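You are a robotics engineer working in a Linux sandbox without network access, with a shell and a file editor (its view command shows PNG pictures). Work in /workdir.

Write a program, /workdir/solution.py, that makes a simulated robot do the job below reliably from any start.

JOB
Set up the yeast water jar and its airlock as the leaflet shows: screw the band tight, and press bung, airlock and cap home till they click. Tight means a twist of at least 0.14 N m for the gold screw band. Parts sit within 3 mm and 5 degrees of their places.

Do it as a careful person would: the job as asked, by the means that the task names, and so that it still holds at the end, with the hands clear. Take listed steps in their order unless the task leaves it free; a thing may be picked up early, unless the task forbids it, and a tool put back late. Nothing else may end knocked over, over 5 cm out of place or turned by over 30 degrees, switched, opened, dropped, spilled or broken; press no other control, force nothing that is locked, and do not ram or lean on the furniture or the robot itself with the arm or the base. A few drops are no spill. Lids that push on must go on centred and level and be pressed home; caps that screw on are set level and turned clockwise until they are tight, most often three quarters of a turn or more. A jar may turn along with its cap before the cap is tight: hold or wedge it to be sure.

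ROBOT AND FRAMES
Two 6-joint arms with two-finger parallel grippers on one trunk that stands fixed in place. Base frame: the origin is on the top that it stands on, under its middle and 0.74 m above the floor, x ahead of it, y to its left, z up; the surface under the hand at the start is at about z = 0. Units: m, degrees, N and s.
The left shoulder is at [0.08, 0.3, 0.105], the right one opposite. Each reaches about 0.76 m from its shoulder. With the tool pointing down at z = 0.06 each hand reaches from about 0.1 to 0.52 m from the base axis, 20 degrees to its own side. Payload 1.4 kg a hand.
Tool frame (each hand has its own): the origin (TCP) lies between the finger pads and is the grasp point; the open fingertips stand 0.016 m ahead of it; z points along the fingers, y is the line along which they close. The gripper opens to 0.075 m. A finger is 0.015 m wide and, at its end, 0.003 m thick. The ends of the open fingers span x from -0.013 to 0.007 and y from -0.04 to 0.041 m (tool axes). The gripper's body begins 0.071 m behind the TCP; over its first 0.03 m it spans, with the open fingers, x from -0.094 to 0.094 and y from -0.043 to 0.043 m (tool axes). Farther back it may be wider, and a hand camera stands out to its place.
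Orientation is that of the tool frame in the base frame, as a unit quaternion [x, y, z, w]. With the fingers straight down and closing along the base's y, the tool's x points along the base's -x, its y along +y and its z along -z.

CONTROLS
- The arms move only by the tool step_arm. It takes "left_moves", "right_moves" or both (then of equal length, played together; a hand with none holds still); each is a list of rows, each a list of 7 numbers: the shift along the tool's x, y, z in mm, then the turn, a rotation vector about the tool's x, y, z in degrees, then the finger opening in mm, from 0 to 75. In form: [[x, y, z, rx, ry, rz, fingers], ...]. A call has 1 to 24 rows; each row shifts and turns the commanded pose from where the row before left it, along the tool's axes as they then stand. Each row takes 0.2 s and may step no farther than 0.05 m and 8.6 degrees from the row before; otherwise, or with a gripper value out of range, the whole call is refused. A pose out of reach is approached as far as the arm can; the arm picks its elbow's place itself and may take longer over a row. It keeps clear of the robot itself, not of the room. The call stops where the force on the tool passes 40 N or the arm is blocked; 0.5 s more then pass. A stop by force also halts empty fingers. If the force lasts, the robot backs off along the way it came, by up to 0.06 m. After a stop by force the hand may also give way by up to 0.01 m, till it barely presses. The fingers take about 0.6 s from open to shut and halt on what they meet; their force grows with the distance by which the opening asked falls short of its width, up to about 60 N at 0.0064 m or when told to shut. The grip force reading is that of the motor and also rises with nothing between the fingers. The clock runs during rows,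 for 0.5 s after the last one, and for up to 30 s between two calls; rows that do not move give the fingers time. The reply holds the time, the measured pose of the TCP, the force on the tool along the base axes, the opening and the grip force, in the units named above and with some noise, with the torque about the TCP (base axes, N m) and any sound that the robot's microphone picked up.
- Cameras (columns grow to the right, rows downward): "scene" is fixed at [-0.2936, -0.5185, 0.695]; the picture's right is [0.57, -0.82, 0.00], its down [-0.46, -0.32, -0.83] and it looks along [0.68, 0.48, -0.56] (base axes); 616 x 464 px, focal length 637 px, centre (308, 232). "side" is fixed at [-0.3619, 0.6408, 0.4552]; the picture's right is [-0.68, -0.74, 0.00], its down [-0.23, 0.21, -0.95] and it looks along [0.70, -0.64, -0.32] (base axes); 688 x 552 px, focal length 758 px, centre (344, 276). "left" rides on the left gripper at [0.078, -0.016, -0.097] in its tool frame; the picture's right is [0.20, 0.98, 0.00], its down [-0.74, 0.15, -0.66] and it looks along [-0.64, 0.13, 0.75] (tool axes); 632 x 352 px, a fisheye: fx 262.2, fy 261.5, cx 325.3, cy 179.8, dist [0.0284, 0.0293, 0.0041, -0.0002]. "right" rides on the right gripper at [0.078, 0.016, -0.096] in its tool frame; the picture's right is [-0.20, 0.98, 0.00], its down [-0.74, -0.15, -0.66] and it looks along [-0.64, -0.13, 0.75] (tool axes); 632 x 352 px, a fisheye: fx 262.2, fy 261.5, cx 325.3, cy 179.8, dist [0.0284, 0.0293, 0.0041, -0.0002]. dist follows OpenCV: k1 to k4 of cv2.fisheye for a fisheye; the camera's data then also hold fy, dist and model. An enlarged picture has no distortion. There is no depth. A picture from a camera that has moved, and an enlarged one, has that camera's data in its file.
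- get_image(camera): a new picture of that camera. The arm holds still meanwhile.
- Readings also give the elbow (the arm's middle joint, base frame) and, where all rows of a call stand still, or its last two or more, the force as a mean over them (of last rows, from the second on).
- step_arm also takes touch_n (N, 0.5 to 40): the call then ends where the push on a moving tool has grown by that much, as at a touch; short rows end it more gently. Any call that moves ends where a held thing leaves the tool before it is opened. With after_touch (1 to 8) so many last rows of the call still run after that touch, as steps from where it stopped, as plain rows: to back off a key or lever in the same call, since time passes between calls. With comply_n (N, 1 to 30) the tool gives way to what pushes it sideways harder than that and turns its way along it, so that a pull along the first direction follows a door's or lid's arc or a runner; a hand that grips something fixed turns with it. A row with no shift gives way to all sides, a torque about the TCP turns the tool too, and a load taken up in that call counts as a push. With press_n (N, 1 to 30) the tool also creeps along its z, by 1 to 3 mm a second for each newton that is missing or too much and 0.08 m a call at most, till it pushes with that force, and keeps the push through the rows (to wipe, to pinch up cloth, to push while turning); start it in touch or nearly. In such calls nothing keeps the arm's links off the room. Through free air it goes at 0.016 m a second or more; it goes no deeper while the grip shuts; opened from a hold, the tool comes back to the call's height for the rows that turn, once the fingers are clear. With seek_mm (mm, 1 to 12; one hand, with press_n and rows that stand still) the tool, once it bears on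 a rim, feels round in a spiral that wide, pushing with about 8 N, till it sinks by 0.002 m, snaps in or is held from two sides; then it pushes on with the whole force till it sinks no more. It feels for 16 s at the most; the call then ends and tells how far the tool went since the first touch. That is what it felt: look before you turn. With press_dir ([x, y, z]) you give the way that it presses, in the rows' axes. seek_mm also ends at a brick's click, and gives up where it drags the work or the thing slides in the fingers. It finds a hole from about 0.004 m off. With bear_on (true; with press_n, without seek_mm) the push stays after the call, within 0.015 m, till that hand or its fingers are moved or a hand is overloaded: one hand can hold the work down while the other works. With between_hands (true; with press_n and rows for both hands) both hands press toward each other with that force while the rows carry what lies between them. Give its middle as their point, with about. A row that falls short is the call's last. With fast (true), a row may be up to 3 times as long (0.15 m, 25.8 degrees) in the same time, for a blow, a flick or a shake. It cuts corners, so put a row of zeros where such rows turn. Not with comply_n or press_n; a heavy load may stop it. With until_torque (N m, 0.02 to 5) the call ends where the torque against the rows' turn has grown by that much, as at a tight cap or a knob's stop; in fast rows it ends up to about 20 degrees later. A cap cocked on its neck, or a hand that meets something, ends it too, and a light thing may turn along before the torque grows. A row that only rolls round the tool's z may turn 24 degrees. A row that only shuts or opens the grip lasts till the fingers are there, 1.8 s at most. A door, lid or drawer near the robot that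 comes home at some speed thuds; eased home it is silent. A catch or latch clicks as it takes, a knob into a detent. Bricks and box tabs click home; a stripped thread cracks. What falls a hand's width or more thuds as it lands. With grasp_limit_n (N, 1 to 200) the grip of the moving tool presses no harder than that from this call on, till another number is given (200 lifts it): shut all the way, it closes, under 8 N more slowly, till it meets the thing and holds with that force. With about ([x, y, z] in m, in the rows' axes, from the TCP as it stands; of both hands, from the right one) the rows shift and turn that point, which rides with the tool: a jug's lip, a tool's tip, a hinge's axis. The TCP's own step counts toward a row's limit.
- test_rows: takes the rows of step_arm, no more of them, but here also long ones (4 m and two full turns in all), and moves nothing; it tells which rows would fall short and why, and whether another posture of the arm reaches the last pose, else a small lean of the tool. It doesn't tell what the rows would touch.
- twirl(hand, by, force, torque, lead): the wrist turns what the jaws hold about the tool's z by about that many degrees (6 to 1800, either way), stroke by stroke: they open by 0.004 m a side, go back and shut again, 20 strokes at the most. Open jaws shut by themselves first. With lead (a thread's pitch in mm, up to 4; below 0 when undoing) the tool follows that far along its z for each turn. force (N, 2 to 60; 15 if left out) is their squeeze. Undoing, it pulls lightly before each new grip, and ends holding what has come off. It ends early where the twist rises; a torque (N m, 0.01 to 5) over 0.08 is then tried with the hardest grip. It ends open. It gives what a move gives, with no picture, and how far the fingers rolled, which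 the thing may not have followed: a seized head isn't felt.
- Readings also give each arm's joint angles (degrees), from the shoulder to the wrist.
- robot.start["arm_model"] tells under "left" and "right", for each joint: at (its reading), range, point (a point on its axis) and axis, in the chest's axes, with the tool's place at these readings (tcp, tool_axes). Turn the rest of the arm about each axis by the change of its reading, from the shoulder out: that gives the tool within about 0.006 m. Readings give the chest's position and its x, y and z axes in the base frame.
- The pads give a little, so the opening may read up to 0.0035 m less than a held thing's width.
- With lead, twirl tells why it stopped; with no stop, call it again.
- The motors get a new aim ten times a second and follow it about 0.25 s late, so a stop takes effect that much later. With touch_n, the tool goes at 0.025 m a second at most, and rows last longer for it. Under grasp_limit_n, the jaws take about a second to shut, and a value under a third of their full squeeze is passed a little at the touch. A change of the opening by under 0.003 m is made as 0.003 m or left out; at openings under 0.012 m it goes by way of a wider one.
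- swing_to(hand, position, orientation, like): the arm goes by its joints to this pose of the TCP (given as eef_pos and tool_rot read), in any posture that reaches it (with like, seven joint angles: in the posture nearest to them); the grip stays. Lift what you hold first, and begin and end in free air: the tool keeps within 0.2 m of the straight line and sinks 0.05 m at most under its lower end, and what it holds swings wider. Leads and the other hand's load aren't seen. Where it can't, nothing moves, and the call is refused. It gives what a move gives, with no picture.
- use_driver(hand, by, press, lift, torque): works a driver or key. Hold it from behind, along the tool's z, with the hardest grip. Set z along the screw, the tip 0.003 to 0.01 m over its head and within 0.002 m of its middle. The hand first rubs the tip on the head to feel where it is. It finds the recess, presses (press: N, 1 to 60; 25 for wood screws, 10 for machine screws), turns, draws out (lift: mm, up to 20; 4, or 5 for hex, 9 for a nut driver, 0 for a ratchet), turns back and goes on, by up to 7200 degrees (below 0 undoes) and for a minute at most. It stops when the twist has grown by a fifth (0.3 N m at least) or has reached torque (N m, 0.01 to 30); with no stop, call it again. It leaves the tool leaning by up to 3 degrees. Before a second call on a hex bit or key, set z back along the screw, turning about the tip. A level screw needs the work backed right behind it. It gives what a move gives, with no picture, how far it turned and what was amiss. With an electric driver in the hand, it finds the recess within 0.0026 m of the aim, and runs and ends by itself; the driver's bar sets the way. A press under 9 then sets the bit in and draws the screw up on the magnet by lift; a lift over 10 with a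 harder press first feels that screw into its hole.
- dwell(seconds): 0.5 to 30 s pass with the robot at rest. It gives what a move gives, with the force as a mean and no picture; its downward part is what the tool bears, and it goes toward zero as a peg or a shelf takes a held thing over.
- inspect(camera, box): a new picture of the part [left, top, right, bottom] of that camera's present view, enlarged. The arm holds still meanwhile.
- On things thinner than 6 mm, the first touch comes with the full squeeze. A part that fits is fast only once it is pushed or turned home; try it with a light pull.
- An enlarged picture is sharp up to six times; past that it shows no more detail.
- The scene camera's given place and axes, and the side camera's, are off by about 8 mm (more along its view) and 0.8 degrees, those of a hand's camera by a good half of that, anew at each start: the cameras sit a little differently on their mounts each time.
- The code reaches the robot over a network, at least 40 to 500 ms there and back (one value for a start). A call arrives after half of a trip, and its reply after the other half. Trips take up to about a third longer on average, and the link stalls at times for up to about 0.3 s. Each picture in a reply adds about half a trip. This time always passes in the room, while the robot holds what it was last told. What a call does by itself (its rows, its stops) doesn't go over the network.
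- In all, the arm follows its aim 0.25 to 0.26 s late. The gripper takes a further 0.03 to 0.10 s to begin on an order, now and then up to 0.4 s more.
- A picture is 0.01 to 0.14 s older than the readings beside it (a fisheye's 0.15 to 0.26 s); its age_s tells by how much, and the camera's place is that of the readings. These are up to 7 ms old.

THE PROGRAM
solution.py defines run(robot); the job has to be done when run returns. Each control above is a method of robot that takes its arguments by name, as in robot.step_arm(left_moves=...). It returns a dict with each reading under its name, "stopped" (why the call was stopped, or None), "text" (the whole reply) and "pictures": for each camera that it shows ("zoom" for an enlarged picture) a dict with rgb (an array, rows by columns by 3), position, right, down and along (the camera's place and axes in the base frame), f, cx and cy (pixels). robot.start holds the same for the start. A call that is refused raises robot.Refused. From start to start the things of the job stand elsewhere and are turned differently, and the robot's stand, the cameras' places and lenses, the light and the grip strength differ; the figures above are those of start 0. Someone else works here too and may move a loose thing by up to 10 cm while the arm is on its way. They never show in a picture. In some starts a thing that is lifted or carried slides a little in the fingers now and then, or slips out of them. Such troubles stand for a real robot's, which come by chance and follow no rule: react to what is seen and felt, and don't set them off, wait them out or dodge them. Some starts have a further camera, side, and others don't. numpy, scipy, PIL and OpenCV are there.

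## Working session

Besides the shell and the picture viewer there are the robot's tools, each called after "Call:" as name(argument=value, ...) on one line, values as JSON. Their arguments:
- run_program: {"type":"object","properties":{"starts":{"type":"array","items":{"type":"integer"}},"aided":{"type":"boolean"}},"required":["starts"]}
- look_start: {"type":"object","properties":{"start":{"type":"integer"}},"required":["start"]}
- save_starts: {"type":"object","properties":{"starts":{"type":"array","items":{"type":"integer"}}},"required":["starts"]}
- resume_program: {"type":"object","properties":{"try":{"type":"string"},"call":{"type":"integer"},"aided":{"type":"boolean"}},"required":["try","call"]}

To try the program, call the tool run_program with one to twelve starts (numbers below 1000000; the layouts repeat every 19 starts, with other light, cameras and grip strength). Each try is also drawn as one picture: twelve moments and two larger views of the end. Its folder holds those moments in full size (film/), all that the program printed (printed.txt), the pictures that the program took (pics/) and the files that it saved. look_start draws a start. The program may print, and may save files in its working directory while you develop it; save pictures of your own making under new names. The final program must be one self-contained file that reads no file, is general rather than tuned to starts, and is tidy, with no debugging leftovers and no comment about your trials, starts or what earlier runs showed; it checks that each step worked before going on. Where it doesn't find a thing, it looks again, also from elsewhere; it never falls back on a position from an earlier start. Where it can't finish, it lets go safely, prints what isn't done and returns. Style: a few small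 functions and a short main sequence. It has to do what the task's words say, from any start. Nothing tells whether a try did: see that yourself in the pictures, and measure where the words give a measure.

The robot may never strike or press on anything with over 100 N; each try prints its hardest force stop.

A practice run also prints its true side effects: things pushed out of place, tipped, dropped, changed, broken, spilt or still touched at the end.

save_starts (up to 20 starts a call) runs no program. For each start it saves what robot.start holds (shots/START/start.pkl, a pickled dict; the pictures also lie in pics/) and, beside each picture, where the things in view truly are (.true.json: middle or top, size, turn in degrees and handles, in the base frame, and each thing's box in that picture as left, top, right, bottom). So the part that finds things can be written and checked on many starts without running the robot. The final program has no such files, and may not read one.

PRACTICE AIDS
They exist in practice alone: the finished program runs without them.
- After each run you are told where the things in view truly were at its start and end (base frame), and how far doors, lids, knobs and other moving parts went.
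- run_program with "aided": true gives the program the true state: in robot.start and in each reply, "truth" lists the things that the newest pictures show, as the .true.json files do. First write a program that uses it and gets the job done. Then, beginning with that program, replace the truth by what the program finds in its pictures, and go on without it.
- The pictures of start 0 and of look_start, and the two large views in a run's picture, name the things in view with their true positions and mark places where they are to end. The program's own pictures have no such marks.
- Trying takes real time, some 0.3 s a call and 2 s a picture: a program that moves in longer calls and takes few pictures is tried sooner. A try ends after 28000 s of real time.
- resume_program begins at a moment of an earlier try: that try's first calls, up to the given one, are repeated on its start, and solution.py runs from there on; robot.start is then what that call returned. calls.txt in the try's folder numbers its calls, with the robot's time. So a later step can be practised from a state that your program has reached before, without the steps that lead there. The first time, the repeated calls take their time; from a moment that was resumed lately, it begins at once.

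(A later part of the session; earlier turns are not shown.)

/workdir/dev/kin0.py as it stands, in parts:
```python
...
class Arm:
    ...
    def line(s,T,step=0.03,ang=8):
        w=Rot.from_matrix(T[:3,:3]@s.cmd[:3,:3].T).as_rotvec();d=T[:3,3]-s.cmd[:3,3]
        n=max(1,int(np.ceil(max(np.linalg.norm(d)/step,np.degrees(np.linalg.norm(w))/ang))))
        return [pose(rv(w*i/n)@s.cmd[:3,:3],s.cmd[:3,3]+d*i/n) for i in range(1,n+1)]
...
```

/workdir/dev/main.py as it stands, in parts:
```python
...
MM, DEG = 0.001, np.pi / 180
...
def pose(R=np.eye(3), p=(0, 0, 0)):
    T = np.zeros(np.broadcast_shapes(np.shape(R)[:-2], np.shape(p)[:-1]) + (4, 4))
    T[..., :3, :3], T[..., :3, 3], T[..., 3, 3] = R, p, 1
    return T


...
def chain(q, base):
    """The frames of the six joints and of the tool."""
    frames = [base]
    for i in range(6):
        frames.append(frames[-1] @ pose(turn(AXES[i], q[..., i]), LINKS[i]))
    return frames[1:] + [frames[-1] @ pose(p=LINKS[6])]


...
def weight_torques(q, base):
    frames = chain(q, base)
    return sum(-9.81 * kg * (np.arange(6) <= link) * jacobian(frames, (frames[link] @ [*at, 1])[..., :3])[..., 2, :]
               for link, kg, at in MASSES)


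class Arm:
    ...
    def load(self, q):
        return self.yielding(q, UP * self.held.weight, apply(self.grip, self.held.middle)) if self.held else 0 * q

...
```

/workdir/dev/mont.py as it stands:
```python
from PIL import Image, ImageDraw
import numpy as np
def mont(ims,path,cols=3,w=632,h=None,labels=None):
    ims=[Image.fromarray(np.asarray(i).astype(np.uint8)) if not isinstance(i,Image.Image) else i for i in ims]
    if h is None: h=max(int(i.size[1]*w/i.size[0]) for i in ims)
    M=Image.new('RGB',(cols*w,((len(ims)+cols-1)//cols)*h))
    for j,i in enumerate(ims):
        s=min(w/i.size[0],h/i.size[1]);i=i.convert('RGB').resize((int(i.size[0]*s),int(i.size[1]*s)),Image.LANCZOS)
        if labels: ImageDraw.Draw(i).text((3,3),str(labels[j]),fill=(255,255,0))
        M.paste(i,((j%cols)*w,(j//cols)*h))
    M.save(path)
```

```bash
cd /workdir; awk '/CHECKPOINT cap/{p=1} p' runs/027_start134/log.txt | grep -v -E '^  File|^    |^$' | cut -c1-170; python3 - <<'E'
import pickle,sys,numpy as np
sys.path.insert(0,'dev')
from main import *
np.set_printoptions(linewidth=200,suppress=True,precision=1)
S=pickle.load(open('runs/027_start134/sent.pkl','rb'))
for s in S:
    t=float(s['text'].split()[1])
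    if 1452<t<1560 and s['side']=='left':
        base=pose(p=[.06,.3,.105]);print(t,s['by'][1:],len(s['aims']),chain(s['q'],base)[6][:3,3]*1e3,s['q']/DEG,(s['aims'][-1]-s['q'])/DEG,s['force'])
E
```

```text
CHECKPOINT cap call 1060 t 1452.0
plan cap 4.08 left 61.0 35.0 5.5 0
pregrasp 0.77 [-5.5   0.54  0.67  0.38  0.71 -0.07] [-54.92  36.41  70.44  36.94   9.21   8.81]
  -> show51
gripped 43.8 [-6.79  0.27 -3.74 -0.51 -0.29  0.47]
 gauge left [-1.02  0.69 -1.32] [0.32 0.45 0.44]
 gauge right [-0.39  0.62  1.34] [0.54 0.48 0.43]
 rough 0.2 0.65
 refine [0.71 0.53 0.46 0.41] on base [  3.06   1.19 101.44   0.26  -0.74  -0.14]
  -> show52
 measure [ 1.53  0.07  4.62  0.21 -0.27 -0.04] 43.8
 gauge left [-1.25 -0.09 -1.42] [0.45 0.53 0.35]
 gauge right [-1.17  0.82  0.95] [0.55 0.48 0.43]
 rough 0.39 0.41
 refine [0.41 0.49 0.47 0.74] on base [ 3.17 -0.65 78.98 -0.51 10.69 -0.27]
  -> show53
 measure [-2.1  -1.02  1.22 -0.75 10.47  0.09] 43.8
 gauge left [ 0.11  2.33 -3.72] [0.29 0.48 0.39]
 gauge right [-1.31  0.49 -0.19] [0.34 0.29 0.2 ]
 rough 0.26 0.25
 refine [0.29 0.39 0.46 0.39] on base [32.47  0.82  5.07 -0.51  8.65 -0.73]
  -> show54
TROUBLE cap the cap is not seen over the airlock
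TROUBLE cap row 2 steps farther than a row can; nothing moved
spot stand [356.28 103.84] [0.77]
stand moved [-1.59 -1.63  0.    0.   -0.   -0.17]
spot rest [412.7  -93.55] [0.93]
spot cap [269.27 -49.16] [0.31 0.15 0.19]
spot cap [282. -70.] [0.63 0.37 0.44]
plan cap 4.15 left 61.0 35.0 5.5 0
pregrasp 0.62 [-2.21 -0.02  1.24  0.31  0.62 -0.  ] [-59.     6.85 112.98  24.35  -0.72  -5.24]
  -> show55
TROUBLE cap the left arm stopped: stopped in row 3 (left hand): the force on the tool passed its limit at 40 N (the readings are from after the stop); the commanded pose 
spot stand [356.28 103.84] [0.76]
stand moved [-0.16 -0.46  0.    0.   -0.   -0.01]
spot rest [411.08 -92.  ] [0.88]
spot cap [282.9 -69.7] [0.63 0.28 0.52]
plan cap 4.52 left 61.0 35.0 5.5 0
pregrasp 0.6 [-1.17 -0.11  2.15  0.11  0.27  0.  ] [-59.67   6.7  113.19  24.2   -1.22  -6.54]
  -> show56
gripped 43.4 [ 1.61  1.18  0.11  0.61  0.58 -0.3 ]
 gauge left [-1.39  0.88 -2.02] [0.32 0.41 0.29]
 gauge right [-3.97  2.35  0.94] [0.18 0.23 0.34]
 rough 0.43 0.42
 refine [0.48 0.25 0.34 0.32] on base [-2.53  0.59 86.13 -0.35  0.38 -0.33]
  -> show57
 measure [-5.81  0.5  -0.77 -0.52  0.29 -0.11] 43.4
 gauge left [-1.32  0.84 -2.09] [0.37 0.58 0.35]
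 gauge right [-4.33  2.53  0.94] [0.21 0.26 0.37]
 refine [0.47 0.26 0.4  0.34] on base [-2.45 -1.08 79.34 -0.31  2.91 -0.13]
  -> show58
 measure [-0.82 -0.93  0.06 -0.1   3.17  0.31] 43.4
 gauge left [-1.28  1.27 -2.47] [0.27 0.6  0.41]
 gauge right [-4.68  2.71  0.94] [0.16 0.17 0.33]
 refine [0.49 0.37 0.39 0.35] on base [ 2.82  0.72 74.33 -0.26  4.42 -0.06]
  -> show59
 measure [-0.55  0.56 -0.36 -0.55  3.73  0.11] 43.4
 gauge left [-1.55  2.28 -3.94] [0.3  0.51 0.42]
 gauge right [-6.11  3.43  0.94] [0.15 0.17 0.32]
 rough 0.32 0.54
 refine [0.59 0.33 0.37 0.39] on base [ 5.32  2.58 73.89  0.58  6.77 -0.2 ]
  -> show60
 measure [-2.28  2.2   0.64  0.95  7.02  0.04] 43.4
 gauge left [-1.38  2.58 -4.88] [0.31 0.47 0.29]
 gauge right [-6.11  3.43  0.94] [0.16 0.25 0.34]
 rough 0.37 0.51
 refine [0.51 0.27 0.37 0.37] on base [13.27  6.75 70.67  0.84  8.05  0.01]
  -> show61
 measure [ 0.32  6.46 -1.35  0.37  7.98 -0.09] 43.5
dip [ -9.23   6.11 118.42] 75.0 [ 0.5 -0.5 -0.2]
bear 0 65.0 [ 2.09  1.25 72.04 -0.18 -0.87 -0.  ] [1.2 0.5 3. ] 43.5 4.25 False
bear 2 65.0 [ 2.4   1.24 69.73  0.37 -0.99  0.  ] [0.6 1.  4.7] 43.4 23.9 False
press 3.5 [ 2.21  0.5  69.47  0.3  -0.93  0.  ] [0.2 1.8 5.8] 43.0 38.82 False
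press 5.0 [ 1.91  0.51 69.17  0.3  -0.84  0.  ] [0.1 1.5 6. ] 43.0 49.16 False
press 6.5 [ 1.81  0.53 68.81  0.3  -0.79  0.  ] [0.6 0.4 8.8] 43.0 59.04 False
press 8.0 [ 1.16  1.01 68.06  0.41 -0.58  0.  ] [0.9 1.  9.6] 43.0 67.59 False
press 9.5 [ 0.18  1.38 66.86  0.48 -0.25  0.  ] [ 1.2  1.6 10.3] 43.0 74.57 False
press 11.0 [-0.42  1.44 65.14  0.44 -0.02  0.  ] [ 0.9  1.4 13.1] 43.0 80.26 False
press 12.5 [-0.07  1.33 62.89  0.37  0.4  -0.  ] [-0.3  1.6 11.9] 43.0 84.75 False
press 14.0 [-0.62  1.65 63.21  0.36  0.35 -0.  ] [ 0.3  0.5 13.1] 43.0 92.13 False
 gauge left [-0.98  0.22 -2.83] [0.34 0.52 0.27]
 gauge right [-0.93  0.38 -0.19] [0.27 0.32 0.15]
 refine [0.6  0.32 0.42 0.39] on base [ 4.44 -1.8  72.7  -0.6   3.63  1.57]
  -> show62
check cap [4.79 7.7  3.68] False False
plan cap 4.01 left 61.0 40.0 5.5 0
pregrasp 0.57 [ 4.05 -2.28  3.41  0.1   0.32 -0.  ] [-31.5    0.26  67.77  76.66   6.87   4.5 ]
  -> show63
gripped 43.5 [ 0.43 -0.11  0.38 -0.33  0.64  0.13]
 gauge left [-1.65  0.54 -2.45] [0.47 0.49 0.38]
 gauge right [-5.72  2.4   0.19] [0.22 0.26 0.37]
 rough 0.38 0.43
 refine [0.46 0.36 0.4  0.43] on base [-6.39 -0.9  86.16  0.01  0.11  0.43]
  -> show64
 measure [-8.2  -1.33 -1.82 -0.04  0.53  0.01] 43.5
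 gauge left [-1.47  1.29 -2.84] [0.46 0.54 0.23]
 gauge right [-2.86  0.93 -0.56] [0.32 0.37 0.21]
 rough 0.35 0.49
 refine [0.49 0.45 0.45 0.28] on base [ 5.62  1.23 74.03  0.92  3.37  1.12]
  -> show65
 measure [ 2.84  1.53 -0.93  0.21  3.53  0.11] 43.4
 gauge left [-1.55  1.32 -3.27] [0.5  0.5  0.19]
 gauge right [-6.35  2.96  0.94] [0.2  0.28 0.36]
 rough 0.35 0.47
 refine [0.52 0.39 0.42 0.31] on base [ 4.42  2.97 74.13 -0.01  8.39  1.92]
  -> show66
 measure [-5.99  2.98  0.38  0.24  8.74  0.9 ] 43.0
 gauge left [-0.48  3.4  -3.86] [0.28 0.42 0.37]
 gauge right [-5.66  2.53  0.56] [0.23 0.25 0.26]
 rough 0.31 0.45
 refine [0.45 0.26 0.34 0.35] on base [15.31  0.63 72.57 -0.39 13.93  1.96]
  -> show67
 measure [-1.88  1.21  0.8  -0.1  14.53 -0.02] 43.0
 gauge left [ 0.67  2.1  -0.6 ] [0.32 0.38 0.45]
 gauge right [0.69 0.1  0.94] [0.23 0.29 0.26]
 rough 0.37 0.41
 refine [0.41 0.33 0.36 0.49] on base [31.57  2.86 61.21 -3.24 10.08  2.38]
  -> show68
 measure [ 3.19  3.59 -0.78 -2.9   9.81  0.4 ] 43.0
dip [ -2.79   2.42 134.99] 75.0 [0.8 0.4 0.8]
bear 0 65.0 [-1.11  0.67 73.73 -0.1  -1.45 -0.  ] [ 0.9 -0.6  1.4] 43.0 2.83 False
bear 2 65.0 [ 2.62 -0.22 70.47  0.02 -1.25  0.  ] [-0.9 -0.8  2.1] 43.0 34.76 False
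bear 2 65.0 [ 2.62 -0.21 70.47  0.03 -1.25  0.  ] [0.8 0.3 3.7] 43.0 31.78 False
press 3.5 [ 2.5  -0.19 70.27  0.04 -1.17  0.  ] [ 1.2 -1.5  3.5] 42.6 45.26 False
press 5.0 [ 2.37 -0.34 69.92 -0.1  -1.11 -0.  ] [ 1.2 -0.5  5.3] 42.6 58.93 False
press 6.5 [ 1.91 -0.62 68.8  -0.06 -0.86 -0.  ] [ 1.5 -1.3  5.3] 42.6 71.37 False
press 8.0 [ 1.28 -0.88 67.28 -0.05 -0.52 -0.  ] [ 1.9 -1.8  8.5] 42.6 83.3 False
 gauge left [ 0.87  2.02 -1.  ] [0.28 0.38 0.4 ]
 gauge right [ 1.01 -0.18  0.56] [0.53 0.41 0.27]
 refine [0.49 0.42 0.4  0.33] on base [ 1.72 -6.41 74.8   1.12  1.85  2.13]
  -> show69
check cap [6.64 9.8  2.16] False False
plan cap 4.55 left 61.0 40.0 5.5 0
pregrasp 0.6 [ 0.14 -3.24 -0.09  0.96  0.65  0.12] [-30.98  -1.69  70.46  75.81   9.15  10.11]
  -> show70
gripped 44.2 [-0.55  0.12 -0.11 -0.45  0.51  0.2 ]
 gauge left [ 0.42  1.78 -0.49] [0.48 0.38 0.28]
 gauge right [-1.42  1.19  1.33] [0.21 0.23 0.36]
 rough 0.53 0.53
 refine [0.55 0.37 0.28 0.37] on base [-1.13  1.85 86.75  0.07 -0.1   0.29]
  -> show71
TROUBLE cap the airlock is not where it was
spot stand [356.28 103.84] [0.83]
stand moved [-0.71 -0.97  0.    0.   -0.   -0.07]
spot rest [410.87 -92.37] [0.88]
spot cap [269.27 -49.16] [0.59 0.28 0.48]
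plan cap 4.24 left 61.0 35.0 5.5 0
pregrasp 0.63 [-2.96 -0.9   2.04  0.21  0.75  0.01] [-58.82   2.45 117.52  23.18  -0.17  -5.45]
  -> show72
gripped 44.2 [-0.37 -0.24  0.08 -0.51  0.34  0.11]
 gauge left [ 0.49  1.32 -0.15] [0.54 0.36 0.39]
 gauge right [-0.68  0.9   1.72] [0.2  0.25 0.39]
 rough 0.47 0.47
 refine [0.46 0.38 0.3  0.46] on base [ 3.85  6.61 87.63 -0.87 -1.27  0.4 ]
  -> show73
 measure [ 0.8   2.27 -0.86 -0.85 -0.75 -0.06] 44.2
 gauge left [-0.01  1.52 -0.8 ] [0.52 0.47 0.6 ]
 gauge right [0.76 0.21 1.73] [0.43 0.37 0.25]
 refine [0.64 0.5  0.42 0.42] on base [-0.37 -0.35 75.2   0.7   3.03  0.29]
  -> show74
 measure [-2.18 -0.38  0.4   1.11  2.61 -0.02] 44.2
 gauge left [-0.22  2.07 -1.47] [0.5  0.52 0.3 ]
 gauge right [-3.21  2.1   1.73] [0.2  0.19 0.38]
 rough 0.38 0.47
 refine [0.45 0.31 0.38 0.35] on base [-2.22  0.93 75.67 -1.26  6.72  0.04]
  -> show75
 measure [-5.49  0.5   0.5  -0.3   6.95  0.06] 44.0
 gauge left [-1.03  2.4  -3.29] [0.32 0.41 0.33]
 gauge right [-4.66  2.78  1.73] [0.26 0.28 0.26]
 rough 0.33 0.41
 refine [0.42 0.29 0.35 0.39] on base [ 4.28  1.87 74.68 -0.13  9.97 -0.05]
  -> show76
 measure [-4.37  1.87  2.29  0.1  10.13  0.12] 44.2
 gauge left [-0.54  3.01 -4.31] [0.29 0.33 0.41]
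 gauge right [-4.75  2.57  0.96] [0.22 0.3  0.19]
 rough 0.32 0.38
 refine [0.36 0.25 0.34 0.36] on base [18.36  0.84 73.25 -0.83 11.54 -0.2 ]
  -> show77
 measure [-0.1   1.2   2.55 -0.7  11.91  0.12] 44.0
dip [-20.25   1.07 146.14] 75.0 [ 0.3  0.1 -0.2]
bear 0 65.0 [ 1.12  3.56 73.94 -0.03 -1.76 -0.  ] [ 0.9 -0.6  1. ] 44.0 1.09 False
bear 2 65.0 [ 1.44  3.49 72.41  0.37 -1.71  0.01] [-0.5  1.6  4.3] 44.0 34.96 False
bear 2 65.0 [ 1.43  3.1  72.41  0.47 -1.74  0.01] [-1.2  1.3  3.9] 44.0 31.85 False
press 3.5 [ 1.99  2.86 71.63  0.02 -1.61  0.  ] [-0.9  1.7  5.4] 43.7 43.24 False
press 5.0 [ 2.84  3.64 71.08  0.12 -1.37  0.  ] [-1.9  1.9  6.3] 43.7 54.39 False
press 6.5 [ 2.46  4.08 70.77  0.16 -1.3   0.  ] [0.4 2.1 8.3] 43.7 66.17 False
press 8.0 [ 1.76  3.9  68.71  0.21 -0.85  0.  ] [0.2 1.  8.8] 43.7 75.65 False
press 9.5 [ 0.96  4.2  67.71  0.13 -0.64  0.  ] [1.3 0.3 9.9] 43.7 84.96 False
press 11.0 [ 0.81  4.09 66.19  0.11 -0.37  0.  ] [1.8 0.5 9.7] 43.7 93.35 False
 gauge left [-0.06  1.96 -4.13] [0.35 0.42 0.31]
 gauge right [-0.16  0.14  0.19] [0.39 0.29 0.16]
 refine [0.4  0.38 0.36 0.26] on base [ 4.21  1.52 73.26 -0.18  2.3   5.64]
  -> show78
check cap [4.47 8.26 2.31] False False
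cpu 331 t 2272.6
1458.5 ['take', 'pick'] 1 [385.4 196.5 315.9] [-6.5 -3.4 72.6 67.8 25.5  8.1] [ 0.1 -0.8  1.4 -0.2 -0.  -0.1] [-0.9  0.2 -2.6]
1461.6 ['go', 'travel'] 8 [330.   24.8 333.6] [-39.4  -4.2  75.7  53.   16.6   8.6] [-0.7 -1.9  2.7 -2.6 -2.  -0.1] [ 1.1 -0.6  2.5]
1464.6 ['go', 'travel'] 12 [ 350.5 -147.7   80.9] [-54.9  36.2  71.6  36.1   9.3   8.8] [-0.1  1.   0.1 -2.5 -1.3 -0.1] [-2.4  2.7 -0.8]
1465.4 ['relax', 'look'] 1 [ 351.1 -148.6   85. ] [-54.8  36.2  70.9  36.6   9.3   8.8] [-0.   0.   0.7 -0.5 -0.   0. ] [-1.3  2.7 -0.6]
1466.8 ['go', 'take'] 2 [ 347.8 -144.4   78. ] [-54.7  36.2  72.   36.8   9.7   8.2] [ 0.2 -0.4  1.7 -0.7  0.6 -1.9] [ 2.3 -1.2  0.1]
1468.7 ['go', 'take'] 7 [ 358.  -174.5   44.7] [-55.7  44.3  66.4  33.3   9.3   6.9] [-0.1  1.5 -0.5 -2.  -0.9 -1.4] [-1.4  3.2 -0.1]
1469.9 ['nudge', 'settle'] 3 [ 361.  -173.9   37.3] [-55.7  45.3  66.1  33.1   8.6   8. ] [ 0.  -0.3  0.3 -0.1  0.1 -0.6] [-1.2  1.5 -1.3]
1471.1 ['nudge', 'settle'] 3 [ 359.6 -173.7   39.2] [-55.7  45.2  65.6  33.9   8.8   7.7] [ 0.  -0.1  0.5 -0.7 -0.1 -0.1] [-2.3  2.5 -1. ]
1473.1 ['take', 'pick'] 1 [ 360.5 -175.    40.9] [-55.7  45.3  65.2  33.9   8.7   7.8] [ 0.1 -0.2  0.9 -0.6  0.  -0.2] [-1.6  2.2 -0.3]
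1473.8 ['relax', 'take'] 1 [ 361.6 -176.7   45.5] [-55.7  45.3  64.4  34.4   8.7   7.8] [ 0.   0.   0.9 -0.5 -0.  -0. ] [-1.7  1.9 -0.3]
1475.6 ['go', 'lift'] 5 [ 360.9 -173.9   83.1] [-55.6  45.   56.1  43.7   8.8   7.9] [ 0.1 -1.9 -0.2  0.2  0.   0. ] [ 0.9  1.7 -1.9]
1479.1 ['go', 'travel'] 12 [371.3  16.3 342.4] [-39.8  10.5  53.3  64.9   7.    2.3] [ 0.  -2.3  2.  -0.6 -1.7 -1.7] [-1.2 -1.1 -0.9]
1480.9 ['go', 'travel'] 6 [356.9 102.2 291.3] [-32.9   6.1  62.4  76.2   1.7   0.4] [ 0.2 -2.6  3.5 -0.2 -1.5 -2. ] [ 2.4 -0.9  1.5]
1481.9 ['go', 'carry'] 2 [354.1 101.7 278.8] [-33.2   4.4  67.5  73.5   1.8   0.3] [-0.1 -2.5  3.1 -2.8 -0.4 -1.4] [ 1.5 -1.8  1. ]
1488.2 ['relax', 'look'] 1 [356.2 101.1 285.7] [-33.    4.4  66.2  73.5   1.9   0.5] [-0.1 -0.   1.3  0.  -0.1 -0.2] [-2.8  0.2 -2.9]
1495.5 ['nudge', 'settle'] 3 [352.5  99.6 265.4] [-33.4   3.6  71.4  71.3   2.2   0.4] [ 0.3 -1.   0.8 -0.8 -0.1 -0.1] [-1.1  0.5 -0.6]
1496.7 ['nudge', 'settle'] 3 [355.9  98.4 276.9] [-33.4   3.7  69.3  71.3   2.    0.4] [-0.  -0.6  2.1 -0.3 -0.1 -0.3] [-1.3  1.6 -2.5]
1497.9 ['nudge', 'settle'] 3 [355.9 103.  273.2] [-32.8   2.9  71.   70.7   2.    0.4] [-0.5 -0.4  1.3 -0.4 -0.1 -0.2] [-1.4  0.5 -1. ]
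1499.1 ['nudge', 'settle'] 3 [359.5  99.6 264.4] [-32.7   5.5  69.4  72.    2.4   0.5] [-0.  -2.1  1.6 -0.7 -0.  -0.2] [ 0.  -0.5 -1.5]
1500.3 ['nudge', 'settle'] 3 [353.2  99.8 273.1] [-33.5   2.9  71.   70.8   1.8   0.3] [ 0.5 -0.3  1.2 -0.5  0.3  0. ] [-3.   1.1 -2.6]
1501.5 ['nudge', 'settle'] 3 [358.2  97.5 266.8] [-33.5   5.   69.6  71.6   1.5   0.3] [ 0.  -1.7  1.4 -0.2  0.  -0.3] [ 0.2 -0.4 -0.9]
1502.7 ['nudge', 'settle'] 3 [352.9 102.  274.5] [-33.2   2.4  71.2  70.7   1.9   0.3] [-0.1  0.2  1.  -0.4  0.  -0.2] [-0.9  2.  -1.9]
1503.8 ['nudge', 'settle'] 3 [357.3  99.9 268.1] [-33.2   4.5  69.9  71.6   1.6   0.2] [ 0.  -1.2  1.3 -0.4  0.1 -0.2] [-0.6  0.4 -2. ]
1505.0 ['nudge', 'settle'] 3 [355.2 102.5 273.1] [-32.8   3.1  70.7  71.    2.2   0.2] [-0.2 -0.5  1.5 -0.7 -0.3 -0.1] [ 0.1 -0.4 -1.1]
1506.2 ['nudge', 'settle'] 3 [354.6 102.4 273.7] [-32.9   2.5  71.3  70.5   2.2   0.3] [-0.1 -0.1  1.1 -0.3 -0.1 -0.2] [-0.2  0.3 -2.1]
1507.4 ['nudge', 'settle'] 3 [352.9 103.5 267.3] [-32.9   1.8  73.6  69.4   2.1   0.3] [-0.2  0.1  0.7 -0.5 -0.1 -0.2] [-0.7  0.5 -1.7]
1508.5 ['nudge', 'settle'] 3 [356.1 100.6 265.5] [-32.8   3.   72.5  69.7   2.5   0.3] [-0.1 -0.7  1.1 -0.3 -0.1 -0.1] [-0.9  0.6 -1.1]
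1509.7 ['nudge', 'settle'] 3 [354.5 103.1 267.7] [-32.8   2.   73.4  69.2   2.2   0.4] [-0.3 -0.   0.8 -0.3 -0.2 -0.3] [-1.8  0.6 -2.4]
1510.9 ['nudge', 'settle'] 3 [357.  101.6 268.2] [-32.7   3.   72.   69.9   2.3   0.5] [-0.1 -0.6  1.4 -0.3  0.  -0.2] [-1.7  0.5 -1.9]
1512.1 ['nudge', 'settle'] 3 [353.9 102.  266.8] [-33.    2.   73.6  69.1   2.1   0.5] [ 0.   0.   0.6 -0.2 -0.1 -0.3] [-1.1  0.5 -2. ]
1513.4 ['nudge', 'settle'] 3 [355.3 101.  266.9] [-32.9   2.8  72.5  69.8   2.4   0.5] [-0.1 -0.5  1.1 -0.3  0.  -0.2] [-0.8  0.2 -2.2]
1514.5 ['nudge', 'settle'] 3 [353.4 100.2 267.3] [-33.3   2.1  73.3  69.2   2.    0.4] [ 0.2 -0.2  0.9 -0.3  0.  -0.2] [-1.7  0.5 -1.7]
1515.7 ['nudge', 'settle'] 3 [353.8 100.6 267.6] [-33.3   2.5  72.7  69.7   1.9   0.4] [-0.   0.   0.6 -0.  -0.1 -0.3] [-1.7  1.  -1.7]
1516.9 ['nudge', 'settle'] 3 [354.5 100.4 269.5] [-33.3   3.1  71.5  70.6   1.8   0.4] [ 0.  -0.1  1.2 -0.3 -0.  -0.3] [-2.5  1.6 -2. ]
1518.1 ['nudge', 'settle'] 3 [352.  101.  268.6] [-33.4   2.   73.1  69.6   2.    0.3] [ 0.1  0.   1.1 -0.6 -0.1 -0.2] [-1.3  1.4 -3.2]
1519.3 ['nudge', 'settle'] 3 [353.3 100.6 260.7] [-33.2   2.   74.8  68.5   2.2   0.4] [-0.  -0.   0.9 -0.6  0.  -0.1] [-1.6  1.7 -2.1]
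1520.5 ['nudge', 'settle'] 3 [354.3 100.6 265.4] [-33.3   2.2  73.6  69.    1.8   0.3] [ 0.1 -0.2  1.2 -0.3  0.2  0. ] [-2.2  1.  -2.1]
1521.6 ['nudge', 'settle'] 3 [355.5 100.4 260.5] [-33.2   2.3  74.6  68.3   1.9   0.4] [-0.  -0.1  1.1 -0.4  0.1 -0.1] [-1.1  0.9 -1.3]
1522.8 ['nudge', 'settle'] 3 [354.5 101.1 263.9] [-33.2   2.4  73.7  69.1   1.9   0.5] [ 0.  -0.1  0.9 -0.2  0.  -0.2] [-2.5  1.5 -1.4]
1524.2 ['nudge', 'settle'] 3 [356.1  99.5 258.7] [-33.2   2.6  74.6  68.3   2.    0.5] [ 0.1 -0.3  1.1 -0.4  0.1 -0.1] [-1.1  0.8 -1.8]
1525.5 ['nudge', 'settle'] 3 [355.9  99.6 261.9] [-33.2   2.7  73.8  68.8   2.1   0.5] [-0.  -0.1  0.8  0.1 -0.1 -0.1] [-0.9  0.5 -1.7]
1526.8 ['nudge', 'settle'] 3 [357.3  99.6 257.9] [-32.9   2.7  74.7  68.    2.4   0.5] [-0.2 -0.   1.  -0.1 -0.2 -0.1] [-1.4  1.  -1.9]
1528.0 ['nudge', 'settle'] 3 [355.9 101.2 262.2] [-32.9   2.8  73.5  69.2   2.2   0.6] [ 0.  -0.1  1.2 -0.5  0.1 -0.1] [-1.3  0.7 -3. ]
1529.1 ['nudge', 'settle'] 3 [358.3  98.7 255.3] [-33.2   2.9  75.1  67.6   1.8   0.5] [ 0.3 -0.1  0.5  0.3  0.2 -0. ] [-2.2  1.  -2.7]
1530.3 ['nudge', 'settle'] 3 [356.6  98.8 258.4] [-33.3   3.1  74.   68.7   2.1   0.6] [ 0.  -0.2  1.1 -0.3  0.  -0.2] [-2.4 -0.2 -1. ]
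1531.1 ['relax', 'look'] 1 [357.   98.3 262.2] [-33.3   3.1  73.2  68.9   2.1   0.6] [ 0.  -0.1  0.8 -0.3 -0.   0. ] [-2.1  0.4 -3.7]
1537.9 ['nudge', 'settle'] 5 [379.5  82.7 189.3] [-33.9   3.1  91.1  50.4   1.1   1.2] [ 0.5  0.2  0.1  3.   0.5 -0.4] [-0.1  0.3 -0.9]
1539.1 ['nudge', 'settle'] 3 [379.3  82.7 189. ] [-33.8   2.6  91.8  49.7   1.3   1. ] [ 0.3  0.5  1.8  2.2  0.2 -0.1] [ 0.3 -1.3  5.2]
1540.2 ['nudge', 'settle'] 3 [379.5  83.5 189.3] [-33.6   2.4  92.1  49.4   1.4   0.9] [ 0.2  0.2  1.6  2.4  0.2 -0.2] [0.1 0.2 2.8]
1541.4 ['nudge', 'settle'] 3 [380.1  84.5 189.3] [-33.1   2.4  92.1  49.4   2.3   0.9] [-0.2  0.   1.6  2.4 -0.7 -0.2] [-0.7 -1.2  2.8]
1542.7 ['nudge', 'settle'] 3 [379.6  83.5 189.4] [-33.3   2.4  92.1  49.4   2.1   0.9] [ 0.2 -0.   1.6  2.4 -0.4 -0.2] [ 1.  -0.5  1.8]
1543.9 ['nudge', 'settle'] 3 [379.1  82.8 189.3] [-33.7   2.4  92.1  49.4   1.4   0.7] [ 0.4 -0.   1.5  2.4  0.1 -0. ] [-0.5  0.4  1.4]
1545.1 ['nudge', 'settle'] 3 [379.1  83.  189.4] [-33.7   2.4  92.1  49.4   1.5   0.7] [ 0.2  0.   1.6  2.4 -0.  -0. ] [ 0.2  0.3 -1. ]
1546.2 ['nudge', 'settle'] 3 [379.1  83.3 189.5] [-33.6   2.4  92.1  49.5   1.6   0.7] [ 0.1  0.   1.6  2.3 -0.1 -0. ] [ 1.4 -0.4  0.9]
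1547.4 ['nudge', 'settle'] 3 [379.2  83.4 189.5] [-33.4   2.4  92.1  49.5   1.9   0.8] [ 0.1 -0.   1.5  2.4 -0.3 -0.1] [ 0.6 -0.7  0.9]
1548.6 ['nudge', 'settle'] 3 [379.4  83.8 189.6] [-33.4   2.4  92.1  49.5   1.8   0.8] [ 0.2  0.   1.5  2.4 -0.2 -0. ] [ 0.8 -0.7  1.1]
1549.4 ['relax', 'look'] 1 [379.8  83.1 191.4] [-33.4   2.4  91.8  49.6   2.    0.8] [-0.  -0.   0.3 -0.1 -0.2 -0. ] [-1.7  0.8 -1.9]
1554.0 ['relax', 'free_hands'] 1 [380.3  82.7 194.8] [-33.4   2.4  91.   50.    2.    0.8] [ 0.   0.1  0.4 -0.2 -0.1 -0. ] [-1.8  1.2 -1.9]
1554.8 ['free_hands', 'recover'] 1 [380.3  82.6 194.9] [-33.4   2.4  91.   50.    2.    0.9] [ 0.   0.1  0.4 -0.2 -0.1 -0.1] [-2.3  1.6 -2. ]
1556.6 ['go', 'lift'] 6 [384.2  81.7 234.8] [-33.2   5.6  78.3  59.5   2.1   1.1] [-0.1  0.2  0.7  0.4  0.  -0.1] [-2.5  1.5 -1.4]
```

```bash
cd /workdir; cat > dev/sl.py <<'E'
import pickle,sys,glob,numpy as np
sys.path.insert(0,'/workdir/dev')
from main import *
np.set_printoptions(linewidth=200,suppress=True,precision=1)
S=pickle.load(open(sorted(glob.glob(f'/workdir/runs/*{sys.argv[1]}/sent.pkl'))[-1],'rb'))
for s in S:
    t=float(s['text'].split()[1])
    if float(sys.argv[2])<t<float(sys.argv[3]) and (len(sys.argv)<5 or s['side'][0]==sys.argv[4]):
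        gap=[l for l in s['text'].splitlines() if l.startswith(s['side']+'_finger_gap')][0].split()[1]
        base=pose(p=[.06,.3 if s['side']=='left' else -.3,.105]);print(t,s['side'][0],*s['by'][1:],len(s['aims']),(chain(s['q'],base)[6][:3,3]*1e3).round().astype(int),s['q']/DEG,(s['aims'][-1]-s['q'])/DEG,s['force'].round().astype(int),gap,s['stop'] or '',*[l for l in s['text'].splitlines() if l.startswith('heard')])
E
cat > dev/lg.sh <<'E'
#!/bin/bash
# lg.sh start from to
f=$(ls -d /workdir/runs/*$1 | tail -1)/log.txt
awk -v a="$2" -v b="$3" '$0~"CHECKPOINT "a{p=1} b!=""&&$0~"CHECKPOINT "b{p=0} p' $f | grep -v -E "^  File|^    |^$|${4:-^ gauge|^press}" | sed -z 's/\n  -> show/ s/g' | sed 's/  */ /g' | cut -c1-170
E
chmod +x dev/lg.sh; python3 dev/sl.py 134 1556 1580 l | cut -c1-170; python3 - <<'E'
import pickle
S=pickle.load(open('/workdir/runs/027_start134/sent.pkl','rb'))
print([float(s['text'].split()[1]) for s in S if s['stop']])
E
```

```text
1556.6 l go lift 6 [384  82 235] [-33.2   5.6  78.3  59.5   2.1   1.1] [-0.1  0.2  0.7  0.4  0.  -0.1] [-2  2 -1] 0.0438 
1564.0 l go travel 5 [355  15 267] [-42.9  -0.7  84.5  46.2   2.3  -1.8] [-0.6 -1.2  1.8 -2.2 -0.5 -1.7] [ 2 -1  2] 0.0438 
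1566.4 l go travel 9 [260 -41  60] [-60.1   1.9 127.4   5.6  -2.5  -4.9] [-0.4  1.5  0.8 -2.4 -1.5 -1.6] [0 1 1] 0.0438 
1567.6 l go carry 2 [264 -50  56] [-60.3   3.5 127.4   2.6  -2.6  -4.8] [-0.3  1.1 -0.1 -1.9 -0.3 -0.1] [0 2 0] 0.0438 
1569.0 l nudge settle 3 [262 -48  48] [-60.3   3.8 129.4   0.   -2.5  -4.7] [-0.1  1.3 -0.3 -0.4 -0.1 -0.1] [ 0  2 -1] 0.0438 
1570.1 l nudge settle 3 [263 -48  48] [-60.2   3.8 129.4  -0.2  -2.1  -4.4] [-0.1  1.3 -0.  -0.7 -0.1 -0.3] [0 1 1] 0.0438 
1571.3 l nudge settle 3 [263 -50  48] [-60.3   4.  129.4  -0.7  -2.1  -4.5] [ 0.1  1.1 -0.  -0.3 -0.1 -0.2] [0 1 0] 0.0438 
1572.5 l nudge settle 3 [266 -53  47] [-60.2   4.7 129.4  -2.1  -2.2  -4.5] [-0.1  1.4 -0.   0.7  0.1 -0.4] [0 0 3] 0.0438 
1573.7 l nudge settle 3 [265 -53  46] [-60.3   4.9 129.3  -2.   -2.3  -4.6] [ 0.1  1.2  0.2  0.6  0.  -0.2] [-1  2  3] 0.0438 
1575.1 l nudge settle 3 [266 -54  46] [-60.3   5.2 128.8  -1.7  -2.3  -4.6] [-0.   0.9  0.5  0.5  0.  -0.3] [-1  4  0] 0.0438 
1576.3 l nudge settle 3 [267 -57  46] [-60.7   5.5 129.4  -3.7  -3.1  -4.7] [ 0.3  0.8  0.8  1.   0.5 -0.2] [0 1 3] 0.0438 
1577.5 l nudge settle 3 [267 -57  46] [-60.6   5.7 128.8  -2.8  -3.1  -4.8] [-0.1  0.9  0.6  1.2 -0.1 -0.3] [0 0 3] 0.0438 
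1578.3 l relax free_hands 1 [269 -57  47] [-60.4   5.7 128.8  -2.8  -3.   -4.7] [-0.2  0.1  0.1  0.  -0.1 -0.1] [0 0 0] 0.0438 
1579.1 l free_hands recover 1 [268 -57  47] [-60.4   5.6 128.8  -2.8  -2.9  -4.7] [-0.2  0.1  0.1  0.  -0.2 -0.1] [-1  0  0] 0.0438 
[1698.8, 2008.4]
```

```bash
cd /workdir; python3 - <<'E'
import sys;sys.path.insert(0,'dev')
import cv2
from mont import mont
d='runs/027_start134/'
mont([cv2.imread(d+f'show{n}.jpg')[...,::-1] for n in (52,53,54,57)],'/tmp/o.png',cols=2,w=760)
E
```

```text
(no output)
```

View /tmp/o.png

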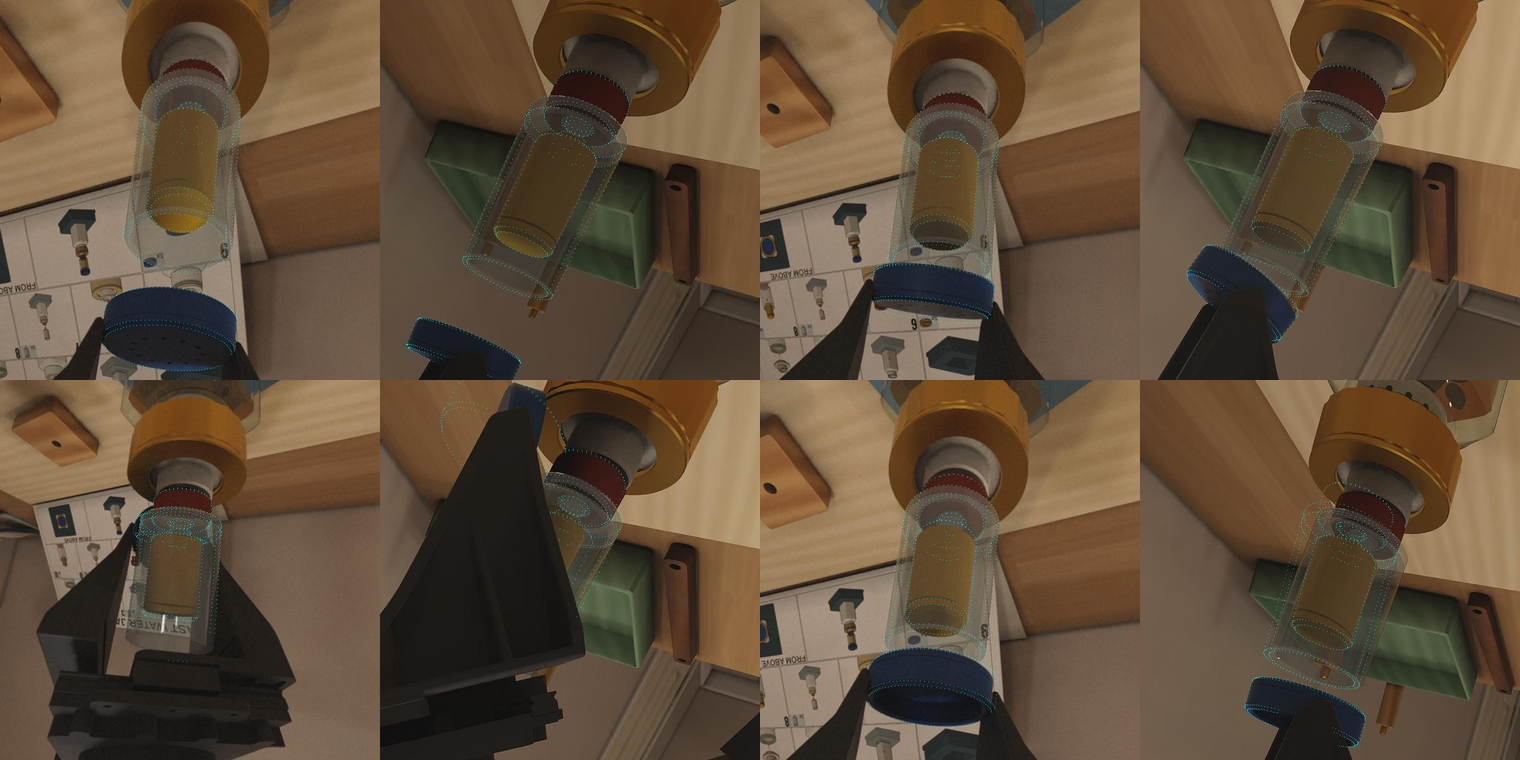

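```bash
cd /workdir; cat > dev/j1.py <<'E'
import pickle,sys,glob,numpy as np
sys.path.insert(0,'/workdir/dev')
from main import *
np.set_printoptions(linewidth=220,suppress=True,precision=2)
for d in sorted(glob.glob('/workdir/runs/027_*')):
    S=pickle.load(open(d+'/sent.pkl','rb'))
    for side in ('left','right'):
        base=pose(p=[.06,.3 if side=='left' else -.3,.105])
        G=[s for s in S if s['side']==side and s['by'][1]=='go' and s['by'][2]=='travel' and not s['stop'] and s['held']!='jar']
        q=np.array([s['q'] for s in G]);way=np.array([s['q']-s['q0'] for s in G]);lag=np.array([s['aims'][-1]-s['q'] for s in G])/DEG;tau=weight_torques(q,base)
        out=''
        for j in range(6):
            m=np.abs(way[:,j])>5*DEG;w=np.sign(way[m,j]);t=tau[m,j]
            A=np.c_[w,np.ones(m.sum()),t,w*np.abs(t)] if j in(1,2,3) else np.c_[w,np.ones(m.sum())]
            x=np.linalg.lstsq(A,lag[m,j],rcond=None)[0];r=(lag[m,j]-A@x).std()
            out+=' | '+' '.join('%5.2f'%v for v in x)+' (%.2f)'%r
        print(d[-3:],side[0],out)
print(tau.mean(0),tau.std(0))
E
python3 dev/j1.py
```

```text
134 l  |  0.40  0.06 (0.37) |  0.17 -0.15 -0.01  0.17 (0.44) |  2.01  1.32 -0.25 -0.17 (0.67) |  0.91  0.13 -0.66  0.73 (0.57) |  1.25 -0.19 (0.47) |  1.26 -0.21 (0.66)
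134 r  |  0.31 -0.07 (0.28) |  0.19  0.14 -0.05  0.15 (0.34) |  1.49 -1.34  0.22 -0.07 (0.43) |  0.97  0.03 -0.12  0.59 (0.39) |  1.08 -0.03 (0.37) |  1.28 -0.03 (0.49)
135 l  |  0.33 -0.01 (0.18) |  0.29  0.04 -0.02  0.12 (0.23) |  1.69 -2.16  0.40 -0.12 (0.37) |  0.80  0.14 -0.40  0.80 (0.43) |  1.23 -0.11 (0.33) |  1.23 -0.09 (0.45)
135 r  |  0.37 -0.06 (0.19) |  0.32  0.01 -0.05  0.14 (0.17) |  0.93 -0.13  0.00  0.04 (0.25) |  0.91  0.19 -0.38  0.55 (0.30) |  1.33 -0.01 (0.47) |  1.27  0.02 (0.52)
136 l  |  0.50 -0.02 (0.33) |  0.28  0.14 -0.04  0.11 (0.19) |  1.15 -0.30  0.03 -0.03 (0.22) |  0.96  0.08 -0.14  0.53 (0.27) |  1.01  0.03 (0.42) |  1.24 -0.08 (0.52)
136 r  |  0.36  0.06 (0.27) |  0.28 -0.02  0.01  0.12 (0.25) |  1.02  0.10 -0.08  0.02 (0.35) |  0.96  0.26 -0.26  0.49 (0.32) |  1.27  0.03 (0.38) |  1.40  0.08 (0.50)
137 l  |  0.47  0.07 (0.38) |  0.32 -0.00 -0.00  0.13 (0.31) |  0.88 -0.08 -0.03  0.06 (0.42) |  0.78  0.24 -0.51  0.83 (0.34) |  1.33 -0.04 (0.36) |  1.58 -0.05 (0.65)
137 r  |  0.33 -0.00 (0.36) |  0.43  0.02 -0.02  0.10 (0.29) |  0.84  0.45 -0.14  0.05 (0.42) |  0.54  0.13 -0.02  0.87 (0.36) |  1.24  0.05 (0.35) |  1.41  0.09 (0.57)
138 l  |  0.55 -0.05 (0.38) |  0.56  0.10 -0.05  0.09 (0.48) |  1.42 -0.16 -0.02 -0.06 (0.52) |  0.96 -0.02  0.28  0.78 (0.46) |  0.98 -0.20 (0.40) |  1.07 -0.15 (0.64)
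138 r  |  0.51  0.05 (0.30) |  0.28  0.14 -0.06  0.15 (0.33) | -0.68  0.77 -0.21  0.33 (0.48) |  0.58  0.16 -0.07  1.09 (0.51) |  0.89  0.00 (0.37) |  1.19  0.11 (0.40)
139 l  |  0.41  0.07 (0.22) |  0.39  0.06 -0.05  0.12 (0.22) |  0.82  0.35 -0.10  0.05 (0.35) |  0.75  0.17 -0.10  0.74 (0.31) |  1.14  0.06 (0.35) |  1.31 -0.03 (0.42)
139 r  |  0.35 -0.06 (0.16) |  0.30 -0.01 -0.03  0.13 (0.14) | -0.56  0.98 -0.22  0.35 (0.24) |  0.97  0.15 -0.29  0.48 (0.32) |  0.99 -0.02 (0.36) |  1.31  0.04 (0.38)
140 l  |  0.43  0.11 (0.24) |  0.56  0.14 -0.06  0.08 (0.35) | -1.43  2.54 -0.47  0.47 (0.66) |  1.10 -0.06 -0.34 -0.01 (0.41) |  0.98  0.07 (0.33) |  1.33 -0.02 (0.43)
140 r  |  0.54 -0.05 (0.29) |  0.44  0.05 -0.01  0.12 (0.24) |  1.54 -1.81  0.29 -0.08 (0.43) |  0.94  0.12  0.11  0.83 (0.32) |  1.06 -0.09 (0.42) |  1.28 -0.10 (0.65)
142 l  |  0.41 -0.06 (0.41) |  0.36  0.18 -0.06  0.11 (0.26) |  0.39  0.15 -0.08  0.13 (0.39) |  1.31 -0.17  0.21  0.11 (0.43) |  1.11 -0.04 (0.45) |  1.19 -0.11 (0.51)
142 r  |  0.45  0.03 (0.28) |  0.10 -0.15  0.02  0.17 (0.31) | -0.12  1.36 -0.33  0.22 (0.53) |  0.85  0.11 -0.08  0.47 (0.46) |  1.27  0.05 (0.37) |  1.40 -0.00 (0.57)
144 l  |  0.39  0.06 (0.24) |  0.24  0.04 -0.06  0.15 (0.23) |  1.12 -0.12  0.03 -0.02 (0.34) |  1.04  0.35 -0.70  0.30 (0.39) |  0.99 -0.02 (0.39) |  1.14 -0.00 (0.50)
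144 r  |  0.37  0.01 (0.24) |  0.22  0.07 -0.04  0.13 (0.26) | -0.42  0.94 -0.21  0.31 (0.42) |  1.06  0.22 -0.40  0.15 (0.43) |  1.25 -0.04 (0.38) |  1.45  0.01 (0.42)
147 l  |  0.40  0.00 (0.21) |  0.28  0.00 -0.01  0.12 (0.20) |  0.43  1.37 -0.30  0.16 (0.25) |  0.70 -0.01 -0.03  0.69 (0.30) |  1.04  0.05 (0.34) |  1.34 -0.02 (0.44)
147 r  |  0.30 -0.05 (0.28) |  0.42 -0.07  0.00  0.09 (0.25) |  1.01 -0.36  0.05 -0.01 (0.37) |  0.56  0.22 -0.34  1.10 (0.32) |  1.13 -0.13 (0.35) |  1.32 -0.03 (0.44)
150 l  |  0.49 -0.02 (0.24) |  0.31 -0.00 -0.00  0.10 (0.23) |  1.13  0.43 -0.12 -0.04 (0.29) |  1.06 -0.05  0.03  0.59 (0.26) |  1.37 -0.14 (0.37) |  1.31 -0.19 (0.51)
150 r  |  0.45  0.02 (0.24) |  0.26 -0.01 -0.01  0.14 (0.20) |  1.04  0.37 -0.12  0.02 (0.27) |  0.96 -0.08  0.16  0.58 (0.30) |  1.35  0.10 (0.39) |  1.50  0.09 (0.67)
151 l  |  0.35  0.06 (0.23) |  0.30  0.04 -0.03  0.12 (0.25) | -0.15 -0.34  0.03  0.23 (0.31) |  1.26 -0.08 -0.07  0.01 (0.31) |  1.04  0.04 (0.34) |  1.13  0.02 (0.50)
151 r  |  0.35  0.04 (0.25) |  0.30  0.05 -0.04  0.15 (0.22) | -0.25  0.76 -0.18  0.26 (0.27) |  0.61  0.16 -0.33  0.75 (0.30) |  1.11 -0.00 (0.32) |  1.30  0.05 (0.49)
[ 0.    3.32  5.    0.54  0.   -0.  ] [0.   2.01 0.38 0.31 0.08 0.02]
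```

```bash
cd /workdir; cat > dev/j2.py <<'E'
import pickle,sys,glob,numpy as np,cv2
sys.path.insert(0,'/workdir/dev')
from main import *
im=np.full((12*110,1500,3),255,np.uint8)
for k,d in enumerate(sorted(glob.glob('/workdir/runs/027_*'))):
    S=pickle.load(open(d+'/sent.pkl','rb'))
    for c,side in enumerate(('left','right')):
        base=pose(p=[.06,.3 if side=='left' else -.3,.105]);y0=k*110+55;x0=c*750
        cv2.line(im,(x0,y0),(x0+740,y0),(0,0,0));cv2.putText(im,d[-3:]+side[0],(x0,y0-40),0,.5,(0,0,0))
        for s in S:
            t=float(s['text'].split()[1]);x=x0+int(t*.31)
            if s['side']!=side: continue
            if s['by'][1]=='press': cv2.line(im,(x,y0+45),(x,y0+52),(0,0,255))
            if s['by'][1]=='screw': cv2.line(im,(x,y0+45),(x,y0+52),(0,160,160))
            if s['stop']: cv2.line(im,(x,y0-50),(x,y0+50),(255,0,255))
            if s['by'][1]=='go' and s['by'][2]=='travel' and not s['stop'] and s['held']!='jar':
                tau=np.abs(weight_torques(s['q'],base));w=s['q']-s['q0'];f=np.array([.4,.3,1.1,.9,1.15,1.3])+np.array([0,.12,0,.6,0,0])*tau
                r=(s['aims'][-1]-s['q'])/DEG-np.sign(w)*f
                for j,col in ((0,(0,160,0)),(1,(255,0,0)),(2,(0,0,255))):
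                    if abs(w[j])>5*DEG: cv2.circle(im,(x,int(y0-r[j]*25)),2,col,-1)
cv2.imwrite('/tmp/o.png',im)
E
python3 dev/j2.py
```

```text
(no output)
```

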